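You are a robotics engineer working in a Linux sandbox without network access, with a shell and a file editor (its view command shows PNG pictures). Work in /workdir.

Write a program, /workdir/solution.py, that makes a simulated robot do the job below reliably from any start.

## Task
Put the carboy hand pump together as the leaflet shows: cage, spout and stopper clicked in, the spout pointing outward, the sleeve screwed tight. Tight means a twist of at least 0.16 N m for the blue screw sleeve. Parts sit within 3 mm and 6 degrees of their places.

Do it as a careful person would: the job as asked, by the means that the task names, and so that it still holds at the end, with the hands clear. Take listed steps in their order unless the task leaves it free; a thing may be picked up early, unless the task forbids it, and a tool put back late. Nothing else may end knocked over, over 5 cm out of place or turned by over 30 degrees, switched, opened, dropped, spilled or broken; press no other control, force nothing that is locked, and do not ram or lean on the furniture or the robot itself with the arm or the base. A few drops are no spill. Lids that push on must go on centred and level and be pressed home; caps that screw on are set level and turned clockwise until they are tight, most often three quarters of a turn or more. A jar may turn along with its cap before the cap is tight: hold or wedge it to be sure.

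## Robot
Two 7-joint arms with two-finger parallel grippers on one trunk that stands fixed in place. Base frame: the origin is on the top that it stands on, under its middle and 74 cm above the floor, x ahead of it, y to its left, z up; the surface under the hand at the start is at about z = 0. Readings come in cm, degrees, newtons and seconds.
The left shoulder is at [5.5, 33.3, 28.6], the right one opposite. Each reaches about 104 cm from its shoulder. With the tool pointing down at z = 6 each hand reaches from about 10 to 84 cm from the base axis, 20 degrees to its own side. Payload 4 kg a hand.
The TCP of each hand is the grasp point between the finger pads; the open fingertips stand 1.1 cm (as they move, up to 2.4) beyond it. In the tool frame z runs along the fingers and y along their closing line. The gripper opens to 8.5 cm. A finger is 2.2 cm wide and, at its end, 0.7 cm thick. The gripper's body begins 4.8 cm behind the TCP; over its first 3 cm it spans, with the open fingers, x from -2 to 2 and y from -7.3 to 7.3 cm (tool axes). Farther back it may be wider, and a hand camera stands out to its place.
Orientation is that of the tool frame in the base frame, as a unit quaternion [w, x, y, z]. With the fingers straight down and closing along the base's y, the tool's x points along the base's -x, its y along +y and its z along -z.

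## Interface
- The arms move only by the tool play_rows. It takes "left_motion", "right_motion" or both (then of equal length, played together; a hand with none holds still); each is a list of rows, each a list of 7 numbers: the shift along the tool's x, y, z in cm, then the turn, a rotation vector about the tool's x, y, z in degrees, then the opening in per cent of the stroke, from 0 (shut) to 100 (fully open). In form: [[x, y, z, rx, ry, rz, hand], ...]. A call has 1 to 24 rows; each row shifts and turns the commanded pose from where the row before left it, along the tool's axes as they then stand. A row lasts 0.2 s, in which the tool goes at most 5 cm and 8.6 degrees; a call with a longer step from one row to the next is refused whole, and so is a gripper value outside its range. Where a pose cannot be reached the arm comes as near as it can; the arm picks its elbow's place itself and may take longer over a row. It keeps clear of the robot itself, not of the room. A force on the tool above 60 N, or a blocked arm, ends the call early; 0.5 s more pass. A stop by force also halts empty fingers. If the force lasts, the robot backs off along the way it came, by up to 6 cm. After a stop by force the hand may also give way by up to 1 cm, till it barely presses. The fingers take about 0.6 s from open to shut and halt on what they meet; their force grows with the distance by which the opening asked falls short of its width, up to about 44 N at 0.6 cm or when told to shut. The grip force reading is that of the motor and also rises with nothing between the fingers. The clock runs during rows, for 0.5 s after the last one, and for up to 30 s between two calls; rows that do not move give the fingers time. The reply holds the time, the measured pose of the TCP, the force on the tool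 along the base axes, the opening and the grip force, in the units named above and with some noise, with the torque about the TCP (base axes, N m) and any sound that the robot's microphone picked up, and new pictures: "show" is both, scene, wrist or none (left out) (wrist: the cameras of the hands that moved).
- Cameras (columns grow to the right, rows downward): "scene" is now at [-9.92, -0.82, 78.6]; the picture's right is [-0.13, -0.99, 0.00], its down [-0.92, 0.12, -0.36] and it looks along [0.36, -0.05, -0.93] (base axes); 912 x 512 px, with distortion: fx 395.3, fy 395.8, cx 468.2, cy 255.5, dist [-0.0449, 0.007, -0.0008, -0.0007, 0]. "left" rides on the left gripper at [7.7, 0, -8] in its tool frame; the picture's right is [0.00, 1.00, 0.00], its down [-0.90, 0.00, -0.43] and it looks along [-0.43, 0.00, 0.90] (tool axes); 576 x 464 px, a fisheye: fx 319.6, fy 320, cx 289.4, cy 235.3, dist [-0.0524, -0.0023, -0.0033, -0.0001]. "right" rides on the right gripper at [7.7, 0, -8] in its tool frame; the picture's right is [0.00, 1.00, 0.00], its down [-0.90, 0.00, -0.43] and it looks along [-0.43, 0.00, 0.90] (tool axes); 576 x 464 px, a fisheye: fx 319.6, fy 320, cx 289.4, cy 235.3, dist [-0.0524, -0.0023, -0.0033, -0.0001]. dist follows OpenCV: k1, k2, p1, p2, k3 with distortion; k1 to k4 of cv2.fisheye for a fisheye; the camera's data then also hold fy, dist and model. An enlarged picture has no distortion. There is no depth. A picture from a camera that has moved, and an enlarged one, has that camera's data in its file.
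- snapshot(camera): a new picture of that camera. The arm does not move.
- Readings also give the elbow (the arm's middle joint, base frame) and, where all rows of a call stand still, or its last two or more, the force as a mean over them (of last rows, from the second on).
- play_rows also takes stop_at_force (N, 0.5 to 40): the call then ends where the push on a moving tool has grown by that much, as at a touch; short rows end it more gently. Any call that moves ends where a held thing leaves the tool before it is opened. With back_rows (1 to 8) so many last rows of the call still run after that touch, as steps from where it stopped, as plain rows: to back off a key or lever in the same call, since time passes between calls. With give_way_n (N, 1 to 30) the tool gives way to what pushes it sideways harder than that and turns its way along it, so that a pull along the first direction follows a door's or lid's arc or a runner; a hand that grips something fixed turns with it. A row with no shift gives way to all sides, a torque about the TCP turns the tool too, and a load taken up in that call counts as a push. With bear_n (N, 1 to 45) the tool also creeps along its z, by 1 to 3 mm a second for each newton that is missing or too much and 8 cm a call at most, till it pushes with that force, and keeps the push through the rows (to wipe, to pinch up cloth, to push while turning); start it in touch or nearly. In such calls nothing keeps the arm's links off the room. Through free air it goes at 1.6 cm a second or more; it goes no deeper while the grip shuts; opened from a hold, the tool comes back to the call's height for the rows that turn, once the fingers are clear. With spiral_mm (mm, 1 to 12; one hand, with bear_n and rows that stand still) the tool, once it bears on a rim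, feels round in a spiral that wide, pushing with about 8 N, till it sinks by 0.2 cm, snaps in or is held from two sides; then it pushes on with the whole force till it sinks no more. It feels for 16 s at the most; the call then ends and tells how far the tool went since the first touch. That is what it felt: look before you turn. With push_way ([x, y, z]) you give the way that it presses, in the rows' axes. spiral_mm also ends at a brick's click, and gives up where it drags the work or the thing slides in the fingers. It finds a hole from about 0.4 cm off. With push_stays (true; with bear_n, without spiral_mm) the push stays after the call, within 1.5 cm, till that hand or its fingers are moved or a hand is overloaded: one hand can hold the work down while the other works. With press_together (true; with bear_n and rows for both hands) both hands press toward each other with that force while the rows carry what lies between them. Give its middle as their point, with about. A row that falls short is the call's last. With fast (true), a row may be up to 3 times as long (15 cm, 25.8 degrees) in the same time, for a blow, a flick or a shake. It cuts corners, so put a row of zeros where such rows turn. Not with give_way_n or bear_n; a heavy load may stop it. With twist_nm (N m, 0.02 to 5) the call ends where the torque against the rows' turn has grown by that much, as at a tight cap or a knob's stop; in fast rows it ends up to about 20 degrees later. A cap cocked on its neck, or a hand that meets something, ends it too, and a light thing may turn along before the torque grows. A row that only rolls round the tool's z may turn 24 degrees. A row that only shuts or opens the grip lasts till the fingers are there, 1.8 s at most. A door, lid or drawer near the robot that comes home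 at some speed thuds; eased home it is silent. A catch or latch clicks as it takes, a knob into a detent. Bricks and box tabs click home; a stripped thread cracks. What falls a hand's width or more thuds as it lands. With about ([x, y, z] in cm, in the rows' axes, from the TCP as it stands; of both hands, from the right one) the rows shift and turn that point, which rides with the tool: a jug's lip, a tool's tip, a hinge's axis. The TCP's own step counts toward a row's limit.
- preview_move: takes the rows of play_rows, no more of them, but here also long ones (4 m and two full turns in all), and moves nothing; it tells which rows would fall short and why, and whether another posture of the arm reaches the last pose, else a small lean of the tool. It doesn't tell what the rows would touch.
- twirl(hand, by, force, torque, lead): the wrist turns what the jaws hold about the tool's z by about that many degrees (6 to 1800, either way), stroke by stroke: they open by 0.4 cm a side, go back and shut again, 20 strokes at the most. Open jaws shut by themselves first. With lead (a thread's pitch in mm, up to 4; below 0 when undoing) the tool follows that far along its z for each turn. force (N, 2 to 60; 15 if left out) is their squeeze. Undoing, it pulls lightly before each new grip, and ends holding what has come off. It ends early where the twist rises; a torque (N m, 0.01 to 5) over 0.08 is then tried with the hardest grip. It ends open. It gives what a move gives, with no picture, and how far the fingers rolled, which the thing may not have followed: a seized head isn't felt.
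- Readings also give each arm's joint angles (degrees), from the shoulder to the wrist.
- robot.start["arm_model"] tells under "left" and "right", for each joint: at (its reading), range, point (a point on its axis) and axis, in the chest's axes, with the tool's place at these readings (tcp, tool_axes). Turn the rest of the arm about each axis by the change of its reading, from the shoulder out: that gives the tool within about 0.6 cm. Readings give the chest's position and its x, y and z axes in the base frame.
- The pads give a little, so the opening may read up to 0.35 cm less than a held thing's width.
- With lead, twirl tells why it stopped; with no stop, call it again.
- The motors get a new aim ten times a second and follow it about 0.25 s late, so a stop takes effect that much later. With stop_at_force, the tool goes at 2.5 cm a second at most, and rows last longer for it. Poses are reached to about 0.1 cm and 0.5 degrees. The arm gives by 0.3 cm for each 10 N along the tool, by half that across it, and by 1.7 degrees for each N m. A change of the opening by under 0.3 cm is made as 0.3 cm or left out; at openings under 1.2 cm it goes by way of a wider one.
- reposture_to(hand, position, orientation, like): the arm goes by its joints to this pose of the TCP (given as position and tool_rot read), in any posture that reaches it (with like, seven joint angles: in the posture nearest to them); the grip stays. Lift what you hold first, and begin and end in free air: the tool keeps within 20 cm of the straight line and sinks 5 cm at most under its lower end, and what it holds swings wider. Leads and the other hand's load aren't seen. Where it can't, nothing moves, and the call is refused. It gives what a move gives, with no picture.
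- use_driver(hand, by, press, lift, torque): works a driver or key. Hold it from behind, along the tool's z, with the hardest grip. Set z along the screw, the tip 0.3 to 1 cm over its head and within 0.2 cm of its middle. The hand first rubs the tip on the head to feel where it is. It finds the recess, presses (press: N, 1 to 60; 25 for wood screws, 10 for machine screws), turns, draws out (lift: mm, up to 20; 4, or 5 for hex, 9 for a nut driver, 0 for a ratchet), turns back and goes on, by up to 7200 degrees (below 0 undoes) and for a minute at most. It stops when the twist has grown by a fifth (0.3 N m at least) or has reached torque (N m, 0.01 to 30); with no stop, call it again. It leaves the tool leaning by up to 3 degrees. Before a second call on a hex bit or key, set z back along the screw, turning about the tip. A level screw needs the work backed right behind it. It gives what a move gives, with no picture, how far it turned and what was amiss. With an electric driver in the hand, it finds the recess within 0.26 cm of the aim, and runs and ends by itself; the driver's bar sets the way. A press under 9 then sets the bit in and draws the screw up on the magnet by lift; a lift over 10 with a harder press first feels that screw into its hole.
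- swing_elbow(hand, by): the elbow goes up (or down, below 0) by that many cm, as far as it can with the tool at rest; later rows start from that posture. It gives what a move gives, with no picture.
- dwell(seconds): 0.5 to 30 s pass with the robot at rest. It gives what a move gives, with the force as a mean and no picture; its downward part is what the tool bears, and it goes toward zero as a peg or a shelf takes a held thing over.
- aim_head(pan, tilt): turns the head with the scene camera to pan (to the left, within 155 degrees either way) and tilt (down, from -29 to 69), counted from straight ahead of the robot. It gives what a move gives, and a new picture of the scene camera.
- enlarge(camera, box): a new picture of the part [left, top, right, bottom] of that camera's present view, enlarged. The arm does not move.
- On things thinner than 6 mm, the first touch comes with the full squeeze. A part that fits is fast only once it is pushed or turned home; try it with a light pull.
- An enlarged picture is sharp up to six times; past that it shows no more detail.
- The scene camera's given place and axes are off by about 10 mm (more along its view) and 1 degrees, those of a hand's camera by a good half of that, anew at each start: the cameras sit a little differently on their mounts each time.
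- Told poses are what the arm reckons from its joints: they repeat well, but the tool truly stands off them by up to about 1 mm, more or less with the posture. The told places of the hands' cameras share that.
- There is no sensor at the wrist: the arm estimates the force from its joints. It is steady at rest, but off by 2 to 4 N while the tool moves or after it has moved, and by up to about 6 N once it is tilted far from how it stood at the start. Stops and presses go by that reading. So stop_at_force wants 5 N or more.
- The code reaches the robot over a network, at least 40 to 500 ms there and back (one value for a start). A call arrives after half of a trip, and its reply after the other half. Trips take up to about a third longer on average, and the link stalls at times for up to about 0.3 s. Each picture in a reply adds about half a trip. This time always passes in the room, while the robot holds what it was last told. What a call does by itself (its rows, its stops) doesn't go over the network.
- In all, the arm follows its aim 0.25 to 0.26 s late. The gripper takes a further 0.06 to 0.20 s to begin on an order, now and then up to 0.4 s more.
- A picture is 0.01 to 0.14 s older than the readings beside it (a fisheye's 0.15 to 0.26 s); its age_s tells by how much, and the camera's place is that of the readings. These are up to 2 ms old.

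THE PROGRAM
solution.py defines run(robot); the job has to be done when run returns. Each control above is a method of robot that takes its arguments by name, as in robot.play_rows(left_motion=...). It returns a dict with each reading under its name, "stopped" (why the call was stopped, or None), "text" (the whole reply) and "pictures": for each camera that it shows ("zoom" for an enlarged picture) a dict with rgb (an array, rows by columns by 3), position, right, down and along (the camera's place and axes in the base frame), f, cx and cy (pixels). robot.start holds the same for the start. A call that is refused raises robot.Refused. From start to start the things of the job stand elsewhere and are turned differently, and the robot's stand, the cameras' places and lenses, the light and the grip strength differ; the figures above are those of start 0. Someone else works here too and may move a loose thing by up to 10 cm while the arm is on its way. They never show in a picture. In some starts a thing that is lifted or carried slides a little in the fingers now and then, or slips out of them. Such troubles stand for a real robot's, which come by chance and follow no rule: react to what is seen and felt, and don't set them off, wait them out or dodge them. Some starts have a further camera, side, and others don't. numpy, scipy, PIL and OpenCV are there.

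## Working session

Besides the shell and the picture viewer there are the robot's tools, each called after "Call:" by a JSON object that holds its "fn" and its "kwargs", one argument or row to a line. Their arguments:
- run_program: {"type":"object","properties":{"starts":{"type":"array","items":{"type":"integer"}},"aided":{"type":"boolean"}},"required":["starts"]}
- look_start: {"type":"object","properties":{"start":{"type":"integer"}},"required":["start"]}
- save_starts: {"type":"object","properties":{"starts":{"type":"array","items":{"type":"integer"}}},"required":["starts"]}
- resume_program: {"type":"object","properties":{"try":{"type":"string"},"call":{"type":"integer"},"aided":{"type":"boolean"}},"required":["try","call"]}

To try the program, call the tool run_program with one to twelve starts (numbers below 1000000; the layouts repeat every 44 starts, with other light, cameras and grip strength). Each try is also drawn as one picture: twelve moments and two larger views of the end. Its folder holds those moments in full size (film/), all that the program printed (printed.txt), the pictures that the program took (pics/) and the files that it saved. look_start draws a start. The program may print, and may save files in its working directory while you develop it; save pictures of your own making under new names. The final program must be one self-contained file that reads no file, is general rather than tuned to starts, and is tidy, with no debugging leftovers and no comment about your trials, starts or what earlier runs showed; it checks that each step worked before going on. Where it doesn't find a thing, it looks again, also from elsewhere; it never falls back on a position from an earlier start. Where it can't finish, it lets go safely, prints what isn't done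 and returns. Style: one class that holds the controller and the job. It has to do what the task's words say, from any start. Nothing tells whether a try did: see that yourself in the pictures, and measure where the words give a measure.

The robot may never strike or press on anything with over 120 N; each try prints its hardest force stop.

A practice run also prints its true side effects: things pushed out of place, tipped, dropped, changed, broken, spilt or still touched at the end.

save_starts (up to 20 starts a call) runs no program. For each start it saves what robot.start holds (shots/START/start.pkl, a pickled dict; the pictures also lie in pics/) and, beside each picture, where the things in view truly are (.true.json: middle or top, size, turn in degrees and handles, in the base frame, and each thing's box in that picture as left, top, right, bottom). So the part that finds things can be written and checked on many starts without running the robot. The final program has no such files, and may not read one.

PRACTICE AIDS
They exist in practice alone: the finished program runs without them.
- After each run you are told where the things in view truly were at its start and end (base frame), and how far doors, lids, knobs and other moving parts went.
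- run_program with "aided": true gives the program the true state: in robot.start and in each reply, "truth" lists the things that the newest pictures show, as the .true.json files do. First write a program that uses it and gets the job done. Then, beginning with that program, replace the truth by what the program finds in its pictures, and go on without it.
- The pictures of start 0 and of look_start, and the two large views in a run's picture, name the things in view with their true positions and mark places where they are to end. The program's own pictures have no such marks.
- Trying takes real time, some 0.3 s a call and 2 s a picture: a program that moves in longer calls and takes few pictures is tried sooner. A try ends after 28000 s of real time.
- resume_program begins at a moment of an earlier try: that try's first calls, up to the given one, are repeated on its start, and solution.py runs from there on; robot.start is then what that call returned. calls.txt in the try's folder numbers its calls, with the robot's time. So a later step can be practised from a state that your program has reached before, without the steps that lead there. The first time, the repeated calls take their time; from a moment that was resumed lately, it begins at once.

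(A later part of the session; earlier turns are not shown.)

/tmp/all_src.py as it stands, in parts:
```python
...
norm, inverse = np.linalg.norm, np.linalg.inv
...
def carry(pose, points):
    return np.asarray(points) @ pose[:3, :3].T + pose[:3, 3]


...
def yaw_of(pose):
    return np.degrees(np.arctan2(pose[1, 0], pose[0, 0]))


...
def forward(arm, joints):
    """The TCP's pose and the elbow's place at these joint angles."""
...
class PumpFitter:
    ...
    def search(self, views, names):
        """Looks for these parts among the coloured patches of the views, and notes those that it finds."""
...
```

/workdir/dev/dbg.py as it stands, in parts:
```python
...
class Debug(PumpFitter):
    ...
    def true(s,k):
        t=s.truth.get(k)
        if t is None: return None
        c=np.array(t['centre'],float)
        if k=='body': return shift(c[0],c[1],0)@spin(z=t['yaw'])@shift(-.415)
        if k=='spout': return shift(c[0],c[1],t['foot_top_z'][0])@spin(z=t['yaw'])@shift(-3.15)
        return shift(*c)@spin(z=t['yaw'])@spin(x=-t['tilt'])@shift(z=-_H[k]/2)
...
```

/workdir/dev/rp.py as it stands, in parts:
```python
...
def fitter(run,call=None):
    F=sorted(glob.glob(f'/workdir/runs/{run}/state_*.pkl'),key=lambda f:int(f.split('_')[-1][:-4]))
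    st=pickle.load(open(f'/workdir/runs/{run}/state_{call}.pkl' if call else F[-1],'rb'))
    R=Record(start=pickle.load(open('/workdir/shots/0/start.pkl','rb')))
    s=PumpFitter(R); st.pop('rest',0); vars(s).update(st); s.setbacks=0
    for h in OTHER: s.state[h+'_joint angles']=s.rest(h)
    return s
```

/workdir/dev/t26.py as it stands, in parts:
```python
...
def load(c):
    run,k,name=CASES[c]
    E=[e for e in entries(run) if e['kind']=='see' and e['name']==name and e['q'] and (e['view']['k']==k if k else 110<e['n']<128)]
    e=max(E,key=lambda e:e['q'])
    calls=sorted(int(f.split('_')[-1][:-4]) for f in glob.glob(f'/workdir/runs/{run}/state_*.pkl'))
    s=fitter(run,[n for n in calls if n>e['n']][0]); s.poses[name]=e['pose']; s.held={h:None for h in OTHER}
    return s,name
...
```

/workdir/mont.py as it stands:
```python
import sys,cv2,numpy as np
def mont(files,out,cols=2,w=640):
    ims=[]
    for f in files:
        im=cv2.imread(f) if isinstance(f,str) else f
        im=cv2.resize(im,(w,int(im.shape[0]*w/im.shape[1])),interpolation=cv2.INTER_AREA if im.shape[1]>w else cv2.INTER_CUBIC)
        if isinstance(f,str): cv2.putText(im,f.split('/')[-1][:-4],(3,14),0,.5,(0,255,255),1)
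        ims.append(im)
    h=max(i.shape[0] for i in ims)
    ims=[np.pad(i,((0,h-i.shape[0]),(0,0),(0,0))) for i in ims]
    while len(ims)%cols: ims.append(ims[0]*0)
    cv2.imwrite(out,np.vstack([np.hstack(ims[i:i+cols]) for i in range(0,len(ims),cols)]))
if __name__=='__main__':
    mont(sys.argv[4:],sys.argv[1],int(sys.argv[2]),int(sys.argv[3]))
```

View /tmp/m.png

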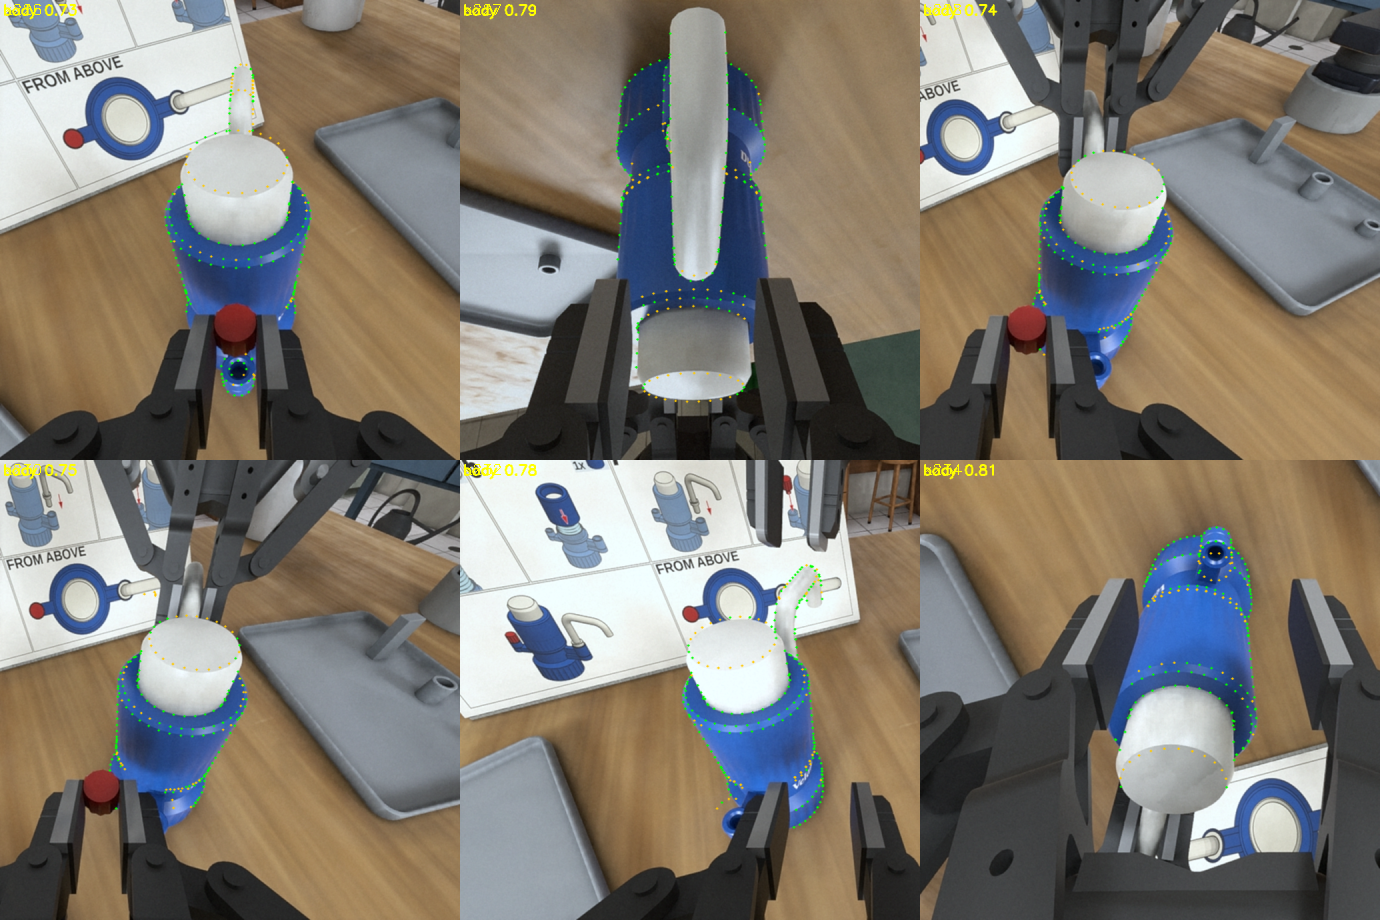

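```bash
cd /workdir && cat > dev/t33.py <<'EOF'
import re,glob,sys,collections,numpy as np
D=collections.defaultdict(list)
for f in sorted(glob.glob('/workdir/runs/0*/log.txt')):
    run=f.split('/')[-2]
    if run<sys.argv[1]: continue
    for l in open(f):
        m=re.search(r'SEAT#(\d+) (\w+) \[(.*?)\] q ([\d.]+) share ([-\d.]+)(.*)',l)
        if m: D[m[2]].append((float(m[4]),float(m[5]),float(m[3].split()[2]),run,m[1],re.sub(r'\s+',' ',m[6].replace('array',''))[:50]))
for k,v in D.items():
    a=np.array([x[:3] for x in v]); print(k,len(v),'q',np.percentile(a[:,0],[0,5,25,50]),'share',np.percentile(a[:,1],[0,5,25,50]),'z',np.percentile(a[:,2],[0,50,95,100]))
    for x in v:
        if x[0]<.6 or x[1]<.5: print('    ',x)
EOF
python3 dev/t33.py 027; sed -n '/^def behind_solids/,/^def project/p;/^def in_sight/,/^def fit_edges/p;/^def best_fit/,/^def adjust/p;/^def colour_share/,/^def grounded/p;/^def fingertip/,/^def circle/p' src/c_geom.py
```

```text
valve 72 q [0.     0.7955 0.88   0.91  ] share [0.    0.533 0.67  0.72 ] z [-0.4     0.1     0.1645  0.3   ]
     (0.0, 0.0, -0.0, '028_start12', '61', " ('true', ([ 0. , -0.03, 7.1 ]), 0, 'yaw', 162.0, ")
     (0.0, 0.0, 0.0, '028_start17', '64', " ('true', ([0.02, 0.03, 7.1 ]), 0, 'yaw', -13.0, '")
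     (0.91, 0.33, 0.03, '031_start16', '66', " ('true', ([-0.03, 0. , 7.1 ]), 0, 'yaw', 169.0, '")
cage 68 q [0.69 0.8  0.88 0.91] share [0.39  0.44  0.49  0.545] z [0.12 0.18 0.24 0.27]
     (0.8, 0.48, 0.25, '027_start3', '62', " ('true', ([0. , 0.04, 7.4 ]), 0, 'yaw', 39.0, 'bo")
     (0.94, 0.44, 0.13, '028_start1', '70', " ('true', ([ 0.06, -0.02, 7.4 ]), 0, 'yaw', 99.0, ")
     (0.91, 0.49, 0.13, '028_start16', '61', " ('true', ([0.01, 0.09, 7.4 ]), 0, 'yaw', 92.0, 'b")
     (0.9, 0.46, 0.18, '028_start8', '63', " ('true', ([0.03, 0.09, 7.4 ]), 0, 'yaw', 54.0, 'b")
     (0.95, 0.43, 0.15, '029_start13', '67', " ('true', ([0.06, 0.04, 7.4 ]), 0, 'yaw', 29.0, 'b")
     (0.93, 0.49, 0.14, '029_start21', '77', " ('true', ([ 0.06, -0.04, 7.4 ]), 0, 'yaw', 60.0, ")
     (0.91, 0.46, 0.18, '029_start24', '74', " ('true', ([ 0.06, -0.04, 7.4 ]), 0, 'yaw', -169.0")
     (0.95, 0.47, 0.22, '029_start7', '77', " ('true', ([0.05, 0.01, 7.4 ]), 0, 'yaw', 53.0, 'b")
     (0.91, 0.47, 0.18, '030_start4', '71', " ('true', ([-0.03, -0.04, 7.4 ]), 0, 'yaw', 79.0, ")
     (0.93, 0.45, 0.15, '031_start13', '71', " ('true', ([ 0.01, -0.07, 7.4 ]), 0, 'yaw', 26.0, ")
     (0.9, 0.47, 0.15, '031_start16', '75', " ('true', ([0.01, 0.09, 7.4 ]), 0, 'yaw', 122.0, '")
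     (0.91, 0.44, 0.22, '031_start22', '90', " ('true', ([-0.01, -0.04, 7.4 ]), 0, 'yaw', 28.0, ")
     (0.94, 0.44, 0.2, '031_start24', '85', " ('true', ([ 0.06, -0.04, 7.4 ]), 0, 'yaw', -81.0,")
     (0.91, 0.42, 0.15, '031_start6', '114', " ('true', ([-0.01, 0.01, 7.4 ]), 0, 'yaw', 93.0, '")
     (0.94, 0.46, 0.16, '031_start8', '72', " ('true', ([ 0. , -0.02, 7.4 ]), 0, 'yaw', -160.0,")
     (0.96, 0.49, 0.17, '032_start28', '62', ' None')
     (0.95, 0.47, 0.17, '032_start30', '56', ' None')
     (0.75, 0.49, 0.23, '032_start33', '57', ' None')
     (0.93, 0.39, 0.15, '032_start36', '54', ' None')
     (0.87, 0.45, 0.16, '032_start37', '53', ' None')
bellows 67 q [0.66 0.7  0.72 0.74] share [0.63  0.729 0.86  0.89 ] z [-0.09 -0.01  0.05  0.14]
top 65 q [0.63 0.88 0.9  0.92] share [0.72  0.752 0.79  0.82 ] z [-0.05  0.    0.06  0.37]
sleeve 126 q [0.68   0.7225 0.77   0.81  ] share [0.62 0.7  0.76 0.8 ] z [-0.09  0.07  0.15  0.19]
spout 52 q [0.     0.1675 0.8    0.855 ] share [0.     0.257  0.6975 0.765 ] z [-0.3    0.12   0.388  0.73 ]
     (0.12, 0.07, -0.3, '029_start16', '322', " ('true', ([-45.17, 36.66, -33.3 ]), 107, 'yaw', 1")
     (0.14, 0.54, 0.73, '031_start21', '315', " ('true', ([22.75, 1.02, 2.1 ]), 42, 'yaw', 124.0,")
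     (0.0, 0.0, 0.0, '032_start31', '130', ' None')
     (0.19, 0.02, 0.25, '032_start34', '107', ' None')
     (0.21, 0.41, 0.6, '032_start34', '109', ' None')
stopper 46 q [0.   0.   0.94 0.95] share [0.    0.    0.62  0.675] z [-0.14  0.12  0.17  0.18]
     (0.64, 0.3, -0.07, '027_start0', '131', " ('true', ([-4.82, -0.05, 5.8 ]), 0, 'yaw', -177.0")
     (0.97, 0.48, -0.01, '027_start14', '154', " ('true', ([-4.92, -0.05, 5.8 ]), 0, 'yaw', 32.0, ")
     (0.9, 0.35, -0.14, '027_start2', '127', " ('true', ([-4.93, 0.01, 5.8 ]), 0, 'yaw', -50.0, ")
     (0.0, 0.12, 0.0, '027_start8', '113', " ('true', ([-4.9 , -0.06, 5.9 ]), 0, 'yaw', -147.0")
     (0.79, 0.48, 0.18, '029_start20', '246', " ('true', ([-4.89, 0.09, 5.8 ]), 0, 'yaw', -3.0, '")
     (0.0, 0.0, -0.0, '030_start11', '177', " ('true', ([-4.88, 0.01, 5.9 ]), 0, 'yaw', 173.0, ")
     (0.0, 0.0, -0.0, '030_start14', '118', " ('true', ([-4.89, 0.02, 5.8 ]), 0, 'yaw', 27.0, '")
     (0.0, 0.0, 0.0, '031_start21', '484', " ('true', ([-4.9 , 0.06, 5.8 ]), 0, 'yaw', -32.0, ")
     (0.0, 0.0, 0.0, '031_start6', '204', " ('true', ([-4.79, -0.06, 5.9 ]), 0, 'yaw', 167.0,")
def fingertip(width):
    """How far the fingertips stand beyond the TCP at this opening."""
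    return np.sqrt(5.715 ** 2 - (width / 2 - .6) ** 2) - 3.315


def gripper_boxes(width):
    """The gripper as boxes in the tool frame: low corners and high corners."""
    half, tip = width / 2, fingertip(width)
    finger = [(-1.1, half, tip - .6, 1.1, half + .75, tip), (-1.1, half, tip - 3.75, 1.1, half + 1.4, tip - .6),
              (-1.9, half + .3, tip - 6, 1.9, half + 3.2, tip - 3.5), (-1.9, 0, -9, 1.9, 6.6 + width / 10, -4.8)]
    boxes = finger + [(x0, -y1, z0, x1, -y0, z1) for x0, y0, z0, x1, y1, z1 in finger]
    boxes += [(-5.9, -4.4, -13, 4, 4.4, -8), (2, -2, -14, 10.6, 2, -7.5), (-4, -5, -18, 8.3, 5, -13)]
    boxes = np.array(boxes)
    return boxes[:, :3], boxes[:, 3:]


def circle(radius, z, count):
def behind_solids(points, eye, solids):
    """Which points the solids hide from eye."""
    hidden = np.zeros(len(points), bool)
    steps = np.r_[np.arange(.08, 1, .08), np.arange(1, 14, .2)][:, None, None]
    for solid in solids:
        local = inverse(solid.pose)
        start = carry(local, points)
        way = carry(local, eye) - start
        probe = start + steps * way / norm(way, axis=1, keepdims=True)
        radius, z = np.hypot(probe[..., 0], probe[..., 1]), probe[..., 2]
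        radii, heights = solid.outline.T
        inside = (z > heights[0] + .01) & (z < heights[-1] - .01) & (radius < np.interp(z, heights, radii) - .02)
        for size, low, high in solid.bores:
            inside &= (radius > size + .02) | (z < low - .01) | (z > high + .01)
        hidden |= inside.any(0)
    return hidden


def behind_boxes(points, eye, low, high):
    """Which points the boxes hide from eye."""
    way = (eye - points)[:, None] + 1e-9
    first, second = (low - points[:, None]) / way, (high - points[:, None]) / way
    enter, leave = np.minimum(first, second).max(2), np.maximum(first, second).min(2)
    return ((enter < leave) & (leave > 0) & (enter < 1)).any(1)


def project(view, points, eye=None):
def in_sight(view, points):
    """Which points lie inside the picture and are not behind any fingers."""
    pixels = project(view, points)
    inside = ((pixels > 4) & (pixels < np.array(view.rgb.shape[1::-1]) - 5)).all(1)
    for tcp, width in view.grippers:
        (low, high), local = gripper_boxes(width), inverse(tcp)
        inside &= ~behind_boxes(carry(local, points), carry(local, view.eye[:3, 3]), low[:8] - .12, high[:8] + .12)
    return inside


def fit_edges(view, solids, pose, slack, axes=np.eye(4), others=(), reach=.25):
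def best_fit(fits):
    return max(filter(None, fits), key=lambda fit: fit.merit, default=None)


def adjust_mount(fits, pose):
def colour_share(view, name, pose, others):
    """How much of what the view should show of a part in this pose has the part's colour."""
    points = carry(pose, SKINS[name])
    points = points[in_sight(view, points)]
    points = points[~behind_solids(points, view.eye[:3, 3], placed(pose, SHAPES[name]) + others)]
    image = colour_maps(view)[PARTS[name].colour][0]
    return sample(np.float32(image), project(view, points)).mean() if len(points) else 0.


def grounded(name, turn):
```

```bash
cd /workdir && sed -n '519,525p;546,549p' runs/032_start28/calls.txt | cut -c1-330; W=200 ./lg 032_start28 626 636 xxx; cat > dev/t34.py <<'EOF'
from rp import *
import re
s=fitter('032_start28',431); R=[]
for f in sorted(glob.glob('/workdir/runs/03*/log.txt')):
    for l in open(f):
        m=re.search(r'route (\w+) \[(.*?)\] \[(.*?)\]',l)
        if m:
            j=np.array(m[3].split(),float); e=forward(s.arms[m[1]],j)[1]; R.append((abs(e[1]),e[0],e[2],f.split('/')[-2],l.split()[0],m[2]))
a=np.array([r[:3] for r in R]); print(len(a),np.percentile(a,[0,1,50,90,97,99,100],axis=0))
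for r in sorted(R)[::-1][:25]: print(np.round(r[:3]),r[3:])
EOF
cd dev; python3 t34.py
```

```text
519 1165.0 s reposture_to
520 1167.8 s reposture_to
521 1170.0 s reposture_to
522 1172.1 s reposture_to
523 1173.9 s reposture_to
524 1175.2 s reposture_to
525 1176.3 s play_rows
546 1245.5 s snapshot
547 1246.8 s reposture_to
548 1247.9 s play_rows
549 1249.0 s play_rows
[628] reposture_to {'hand': 'left', 'position': [28.32476843846935, 32.13556149513945, 52.34179839481018], 'orientation': [-3.987274944419751e-05, 0.9063132318369708, -0.4226065789337683, 6.0409318618
[628] route right [27.69 -32.13 51.66] [-87 -22 -46 75 -18 119 84] 2 0.0s
[629] route left [28.32 32.14 52.34] [87 -22 46 75 18 119 16] 2 0.0s
[630] reposture_to {'hand': 'left', 'position': [28.32476843846935, 32.13556149513945, 52.34179839481018], 'orientation': [-3.987274944419751e-05, 0.9063132318369708, -0.4226065789337683, 6.0409318618
[630] PRINT spout: the left arm was stopped: stopped (left hand): the arm was blocked (upper arm on something outside); the commanded pose is now the measured one
[630] SETBACK
[632] STEP spout
[632] route left [28.32 32.14 52.34] [87 -22 46 75 18 119 16] 2 0.0s
[633] reposture_to {'hand': 'left', 'position': [28.32476843846935, 32.13556149513945, 52.34179839481018], 'orientation': [-3.987274944419751e-05, 0.9063132318369708, -0.4226065789337683, 6.0409318618
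[633] route right [27.69 -32.13 51.66] [-87 -22 -46 75 -18 119 84] 2 0.0s
[634] route left [28.32 32.14 52.34] [87 -22 46 75 18 119 16] 2 0.0s
[635] reposture_to {'hand': 'left', 'position': [28.32476843846935, 32.13556149513945, 52.34179839481018], 'orientation': [-3.987274944419751e-05, 0.9063132318369708, -0.4226065789337683, 6.0409318618
[635] PRINT spout: the left arm was stopped: stopped (left hand): the arm was blocked (upper arm on something outside); the commanded pose is now the measured one
[635] SETBACK
2709 [[  0.38 -16.14  42.31]
 [  3.86  -3.48  49.82]
 [ 26.46  14.33  68.05]
 [ 36.18  28.36  70.37]
 [ 39.47  34.97  70.38]
 [ 48.6   38.19  70.53]
 [ 67.05  42.99  70.69]]
[67. 13. 52.] ('031_start23', '[706]', ' 28.15 -38.68  11.21')
[67. 13. 52.] ('031_start23', '[706]', ' 28.15 -38.68  11.21')
[67. 10. 53.] ('032_start38', '[480]', ' 20.68 -35.52   6.95')
[66. 13. 54.] ('031_start24', '[499]', ' 28.21 -31.76  11.26')
[66. 13. 54.] ('031_start24', '[499]', ' 28.21 -31.76  11.26')
[66. 15. 54.] ('031_start22', '[570]', ' 26.58 -28.14  11.16')
[66. 15. 54.] ('031_start22', '[570]', ' 26.58 -28.14  11.16')
[66. 22. 50.] ('031_start8', '[296]', ' 48.97 -45.56   8.46')
[66. 22. 50.] ('031_start8', '[296]', ' 48.97 -45.56   8.46')
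[66. 22. 50.] ('031_start8', '[290]', ' 48.97 -45.56   8.46')
[66. 22. 50.] ('031_start8', '[290]', ' 48.97 -45.56   8.46')
[65. 17. 54.] ('031_start16', '[646]', ' 27.76 -26.35  11.23')
[65. 17. 54.] ('031_start16', '[646]', ' 27.76 -26.35  11.23')
[65. 17. 54.] ('031_start6', '[661]', ' 27.4  -25.89  11.28')
[65. 17. 54.] ('031_start6', '[661]', ' 27.4  -25.89  11.28')
[61. 25. 54.] ('031_start0', '[907]', ' 22.88 -24.71  11.19')
[61. 25. 54.] ('031_start0', '[907]', ' 22.88 -24.71  11.19')
[59. 27. 54.] ('032_start33', '[460]', ' 40.76 -36.14   6.74')
[58. 18. 60.] ('030_start5', '[517]', ' 29.32 -37.35   7.03')
[57. 29. 54.] ('030_start27', '[447]', ' 23.32 -28.22   6.92')
[53. 22. 62.] ('031_start8', '[686]', ' 29.63 -38.39   7.37')
[53. 30. 57.] ('031_start8', '[598]', ' 46.9  -48.95   6.75')
[52. 17. 64.] ('030_start3', '[422]', ' 23.73 -32.61   7.79')
[50. 36. 53.] ('031_start6', '[193]', '30.16 13.02  8.18')
[50. 36. 53.] ('031_start6', '[193]', '30.16 13.02  8.18')
```

```bash
cd /workdir && ls shots | tr '\n' ' '; python3 mont.py /tmp/m.png 2 760 runs/032_start28/film/10_1295s.png runs/032_start28/pics/000_scene.png runs/032_start39/pics/000_scene.png runs/030_start7/pics/000_scene.png
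```

```text
0 1 10 11 12 13 14 15 16 17 18 19 2 20 21 22 23 24 25 26 27 3 4 5 6 7 8 9 
```

View /tmp/m.png

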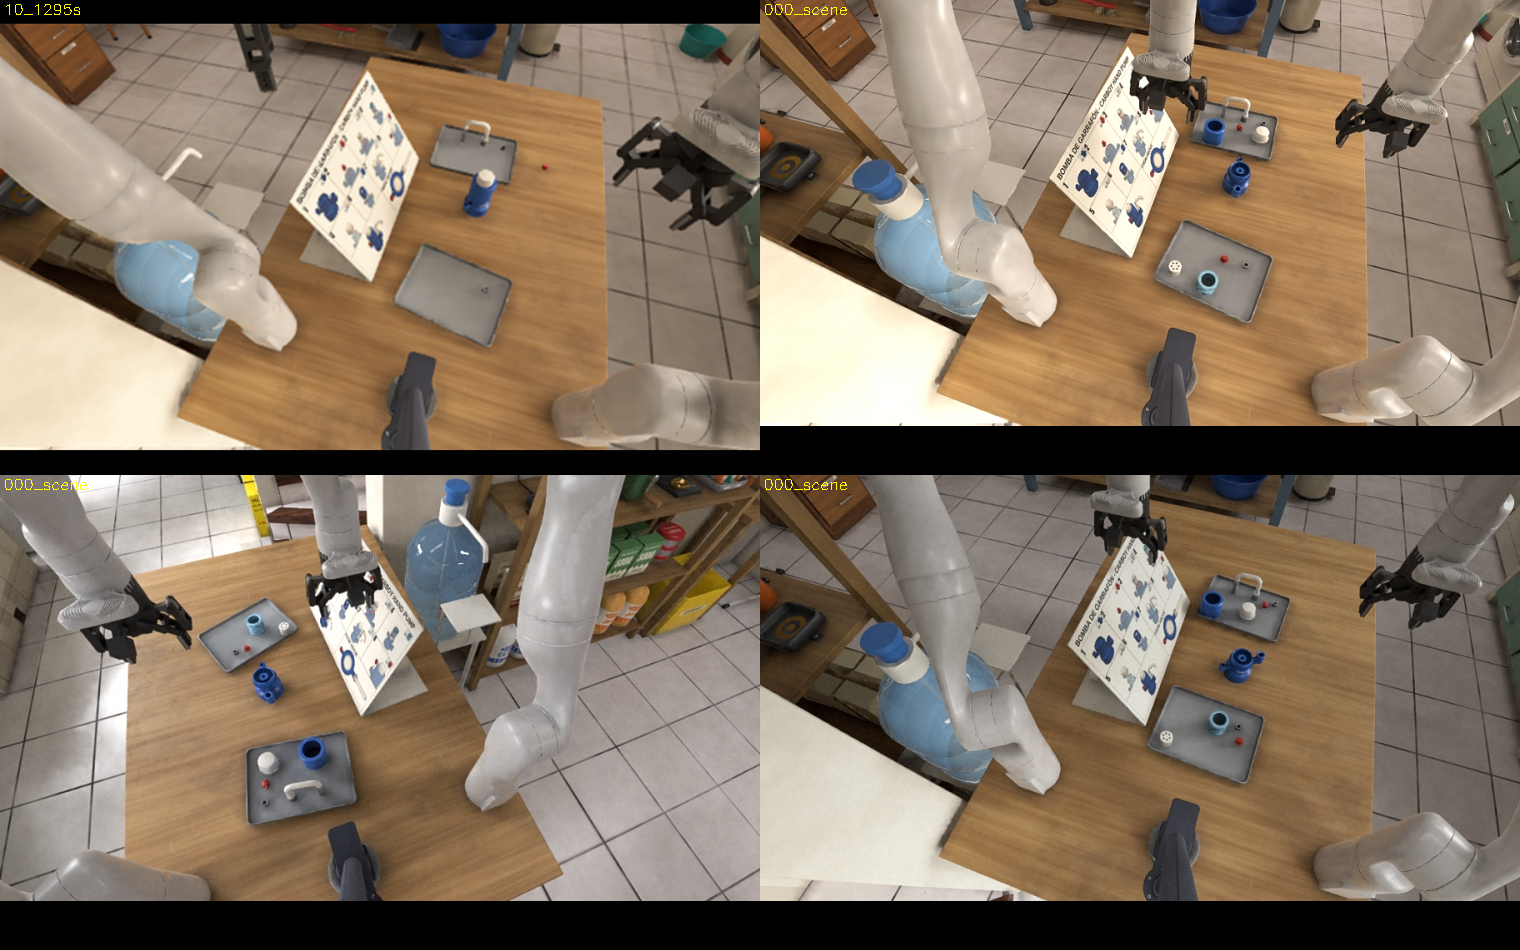

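```bash
cd /workdir/dev && cat > t35.py <<'EOF'
from rp import *
def pt(run,u,v,z=0):
    j=json.load(open(f'/workdir/runs/{run}/pics/000_scene.json')); u*=1.2; v*=1.2
    K=np.array([[j['f'],0,j['cx']],[0,j['fy'],j['cy']],[0,0,1]])
    x,y=cv2.undistortPoints(np.array([[[u,v]]],float),K,np.array(j['dist']))[0,0]
    d=x*np.array(j['right'])+y*np.array(j['down'])+np.array(j['along']); p=np.array(j['position']); return p+d*(z-p[2])/d[2]
for run,P in (('032_start28',[(178,392),(225,335),(372,33),(602,80),(607,350)]),('030_start7',[(181,380),(230,310),(385,28),(615,75),(612,330)]),('032_start39',[(562,400),(465,200),(368,52),(125,100),(127,380)])):
    s=fitter(run); print(run,s.leaflet[:2,3],yaw_of(s.leaflet))
    for u,v in P: p=pt(run,u,v); print('  ',p,carry(inverse(s.leaflet),p))
s=fitter('032_start28',431)
print(forward(s.arms['left'],np.array([87,-22,46,75,18,119,16])))
for n in range(28):
    T=json.load(open(glob.glob(f'/workdir/shots/{n}/pics/*scene.true.json')[0]))
    T=T if isinstance(T,list) else T.get('things',T)
    st=pickle.load(open(f'/workdir/shots/{n}/start.pkl','rb'))
    print(n,[(t['name'][:18],t['centre'],t.get('yaw')) for t in T if 'leaflet' in t['name'] or 'carboy' in t['name']],st['left_elbow'],st['right_elbow'])
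EOF
python3 t35.py 2>&1 | cut -c1-200
```

```text
032_start28 [43.  16.5] 92.99999999999999
   [-14.29  45.54   0.  ] [32.   55.69  0.  ]
   [-1.23 41.57  0.  ] [27.35 42.86  0.  ]
   [115.82  42.2    0.  ] [ 21.85 -74.06   0.  ]
   [110.59 -43.62   0.  ] [-63.57 -64.35   0.  ]
   [ 16.89 -40.12   0.  ] [-55.18  29.04   0.  ]
030_start7 [44. 15.] 81.0
   [-16.57  44.31   0.  ] [19.47 64.4   0.  ]
   [-0.72 42.11  0.  ] [19.78 48.41  0.  ]
   [103.98  42.32   0.  ] [ 36.37 -54.97   0.  ]
   [105.69 -36.25   0.  ] [-40.97 -68.95   0.  ]
   [ 21.42 -37.75   0.  ] [-55.63  14.04   0.  ]
032_start39 [ 53.5 -10.5] -84.00000000000003
   [-14.22 -38.07   0.  ] [ 20.34 -70.23   0.  ]
   [ 37.68 -41.8    0.  ] [ 29.47 -19.01   0.  ]
   [114.15 -38.5    0.  ] [34.19 57.39  0.  ]
   [117.74  50.76   0.  ] [-54.21  70.3    0.  ]
   [20.21 45.98  0.  ] [-59.65 -27.2    0.  ]
(array([[ 0.64, -0.77,  0.01, 28.33],
       [-0.77, -0.64, -0.  , 32.4 ],
       [ 0.01, -0.  , -1.  , 52.47],
       [ 0.  ,  0.  ,  0.  ,  1.  ]]), array([ 5.92, 48.36, 67.79]))
0 [('hand pump leaflet', [49.1, 3.1, 13.3], -89.0)] [18.0, 53.89, 63.11] [17.4, -23.38, 67.9]
1 [('hand pump leaflet', [54.5, -7.7, 13.3], -92.0), ('carboy pump', [93.0, 26.0, 26.7], None)] [29.59, 28.49, 63.19] [20.39, -47.01, 65.6]
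2 [('hand pump leaflet', [54.3, -8.1, 13.3], -88.0)] [19.1, 32.4, 68.59] [24.71, -43.6, 64.71]
3 [('hand pump leaflet', [54.7, -8.5, 13.3], -93.0)] [22.99, 32.79, 67.1] [22.09, -48.3, 64.39]
4 [('hand pump leaflet', [54.8, -6.2, 13.3], -94.0)] [22.72, 29.88, 67.08] [28.2, -25.51, 63.6]
5 [('hand pump leaflet', [54.5, -2.4, 13.3], -92.0)] [30.69, 17.9, 59.09] [20.7, -31.2, 68.0]
6 [('hand pump leaflet', [53.7, 5.2, 13.3], -87.0)] [17.71, 38.3, 68.7] [17.2, -24.49, 68.21]
7 [('hand pump leaflet', [44.9, 23.6, 13.3], 0.0)] [25.59, 46.9, 63.09] [22.3, -45.21, 65.4]
8 [('hand pump leaflet', [54.8, -10.8, 13.3], -92.0), ('carboy pump', [93.0, 21.0, 26.7], None)] [30.29, 22.49, 61.3] [24.18, -25.3, 65.81]
9 [('hand pump leaflet', [50.0, 5.8, 13.3], -92.0), ('carboy pump', [88.0, 31.0, 26.7], None)] [21.61, 47.69, 64.79] [21.4, -29.09, 67.51]
10 [('hand pump leaflet', [54.9, -3.5, 13.3], -93.0)] [13.31, 30.5, 70.0] [21.1, -54.6, 61.4]
11 [('hand pump leaflet', [54.2, -0.4, 13.3], -90.0), ('carboy pump', [93.0, 36.0, 26.7], None)] [24.19, 26.0, 65.9] [15.99, -25.92, 68.8]
12 [('hand pump leaflet', [54.7, 3.6, 13.3], -90.0), ('carboy pump', [93.0, 36.0, 26.7], None)] [27.28, 53.59, 58.52] [15.48, -27.4, 69.19]
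13 [('hand pump leaflet', [53.9, -8.5, 13.3], -90.0)] [22.41, 35.12, 67.3] [14.99, -41.91, 68.7]
14 [('hand pump leaflet', [53.9, -4.9, 13.3], -91.0)] [20.6, 31.53, 68.0] [23.11, -47.6, 64.21]
15 [('hand pump leaflet', [55.3, -10.9, 13.3], -86.0)] [21.8, 22.49, 66.11] [18.21, -50.81, 64.69]
16 [('hand pump leaflet', [55.0, 5.4, 13.3], -87.0)] [22.71, 57.39, 58.5] [14.61, -29.4, 69.6]
17 [('hand pump leaflet', [55.0, -3.0, 13.3], -92.0)] [22.3, 35.0, 67.31] [23.99, -46.9, 63.99]
18 [('hand pump leaflet', [54.7, 0.8, 13.3], -88.0)] [15.89, 35.69, 69.4] [19.9, -34.9, 68.2]
19 [('hand pump leaflet', [55.3, 2.4, 13.3], -90.0), ('carboy pump', [93.0, 36.0, 26.7], None)] [26.09, 26.41, 64.89] [16.09, -26.59, 68.9]
20 [('hand pump leaflet', [54.9, -1.2, 13.3], -91.0)] [21.5, 24.79, 66.91] [15.91, -26.89, 69.0]
21 [('hand pump leaflet', [54.5, -9.9, 13.3], -89.0), ('carboy pump', [93.0, 21.0, 26.7], None)] [30.4, 21.58, 60.89] [25.3, -32.52, 66.01]
22 [('hand pump leaflet', [55.0, 0.2, 13.3], -88.0)] [21.8, 48.81, 64.2] [13.7, -29.89, 69.79]
23 [('hand pump leaflet', [54.2, -6.6, 13.3], -90.0)] [13.59, 31.49, 70.02] [15.99, -36.99, 69.31]
24 [('hand pump leaflet', [54.9, 9.0, 13.3], -91.0)] [7.19, 33.21, 70.58] [22.81, -31.18, 67.09]
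25 [('hand pump leaflet', [54.8, -5.7, 13.3], -85.0)] [10.59, 32.79, 70.38] [25.1, -41.7, 65.09]
26 [('hand pump leaflet', [54.6, 6.2, 13.3], -91.0)] [24.1, 21.59, 64.76] [14.21, -29.59, 69.7]
27 [('hand pump leaflet', [53.4, 4.3, 13.3], -91.0)] [17.6, 47.1, 66.5] [23.6, -26.89, 66.31]
```

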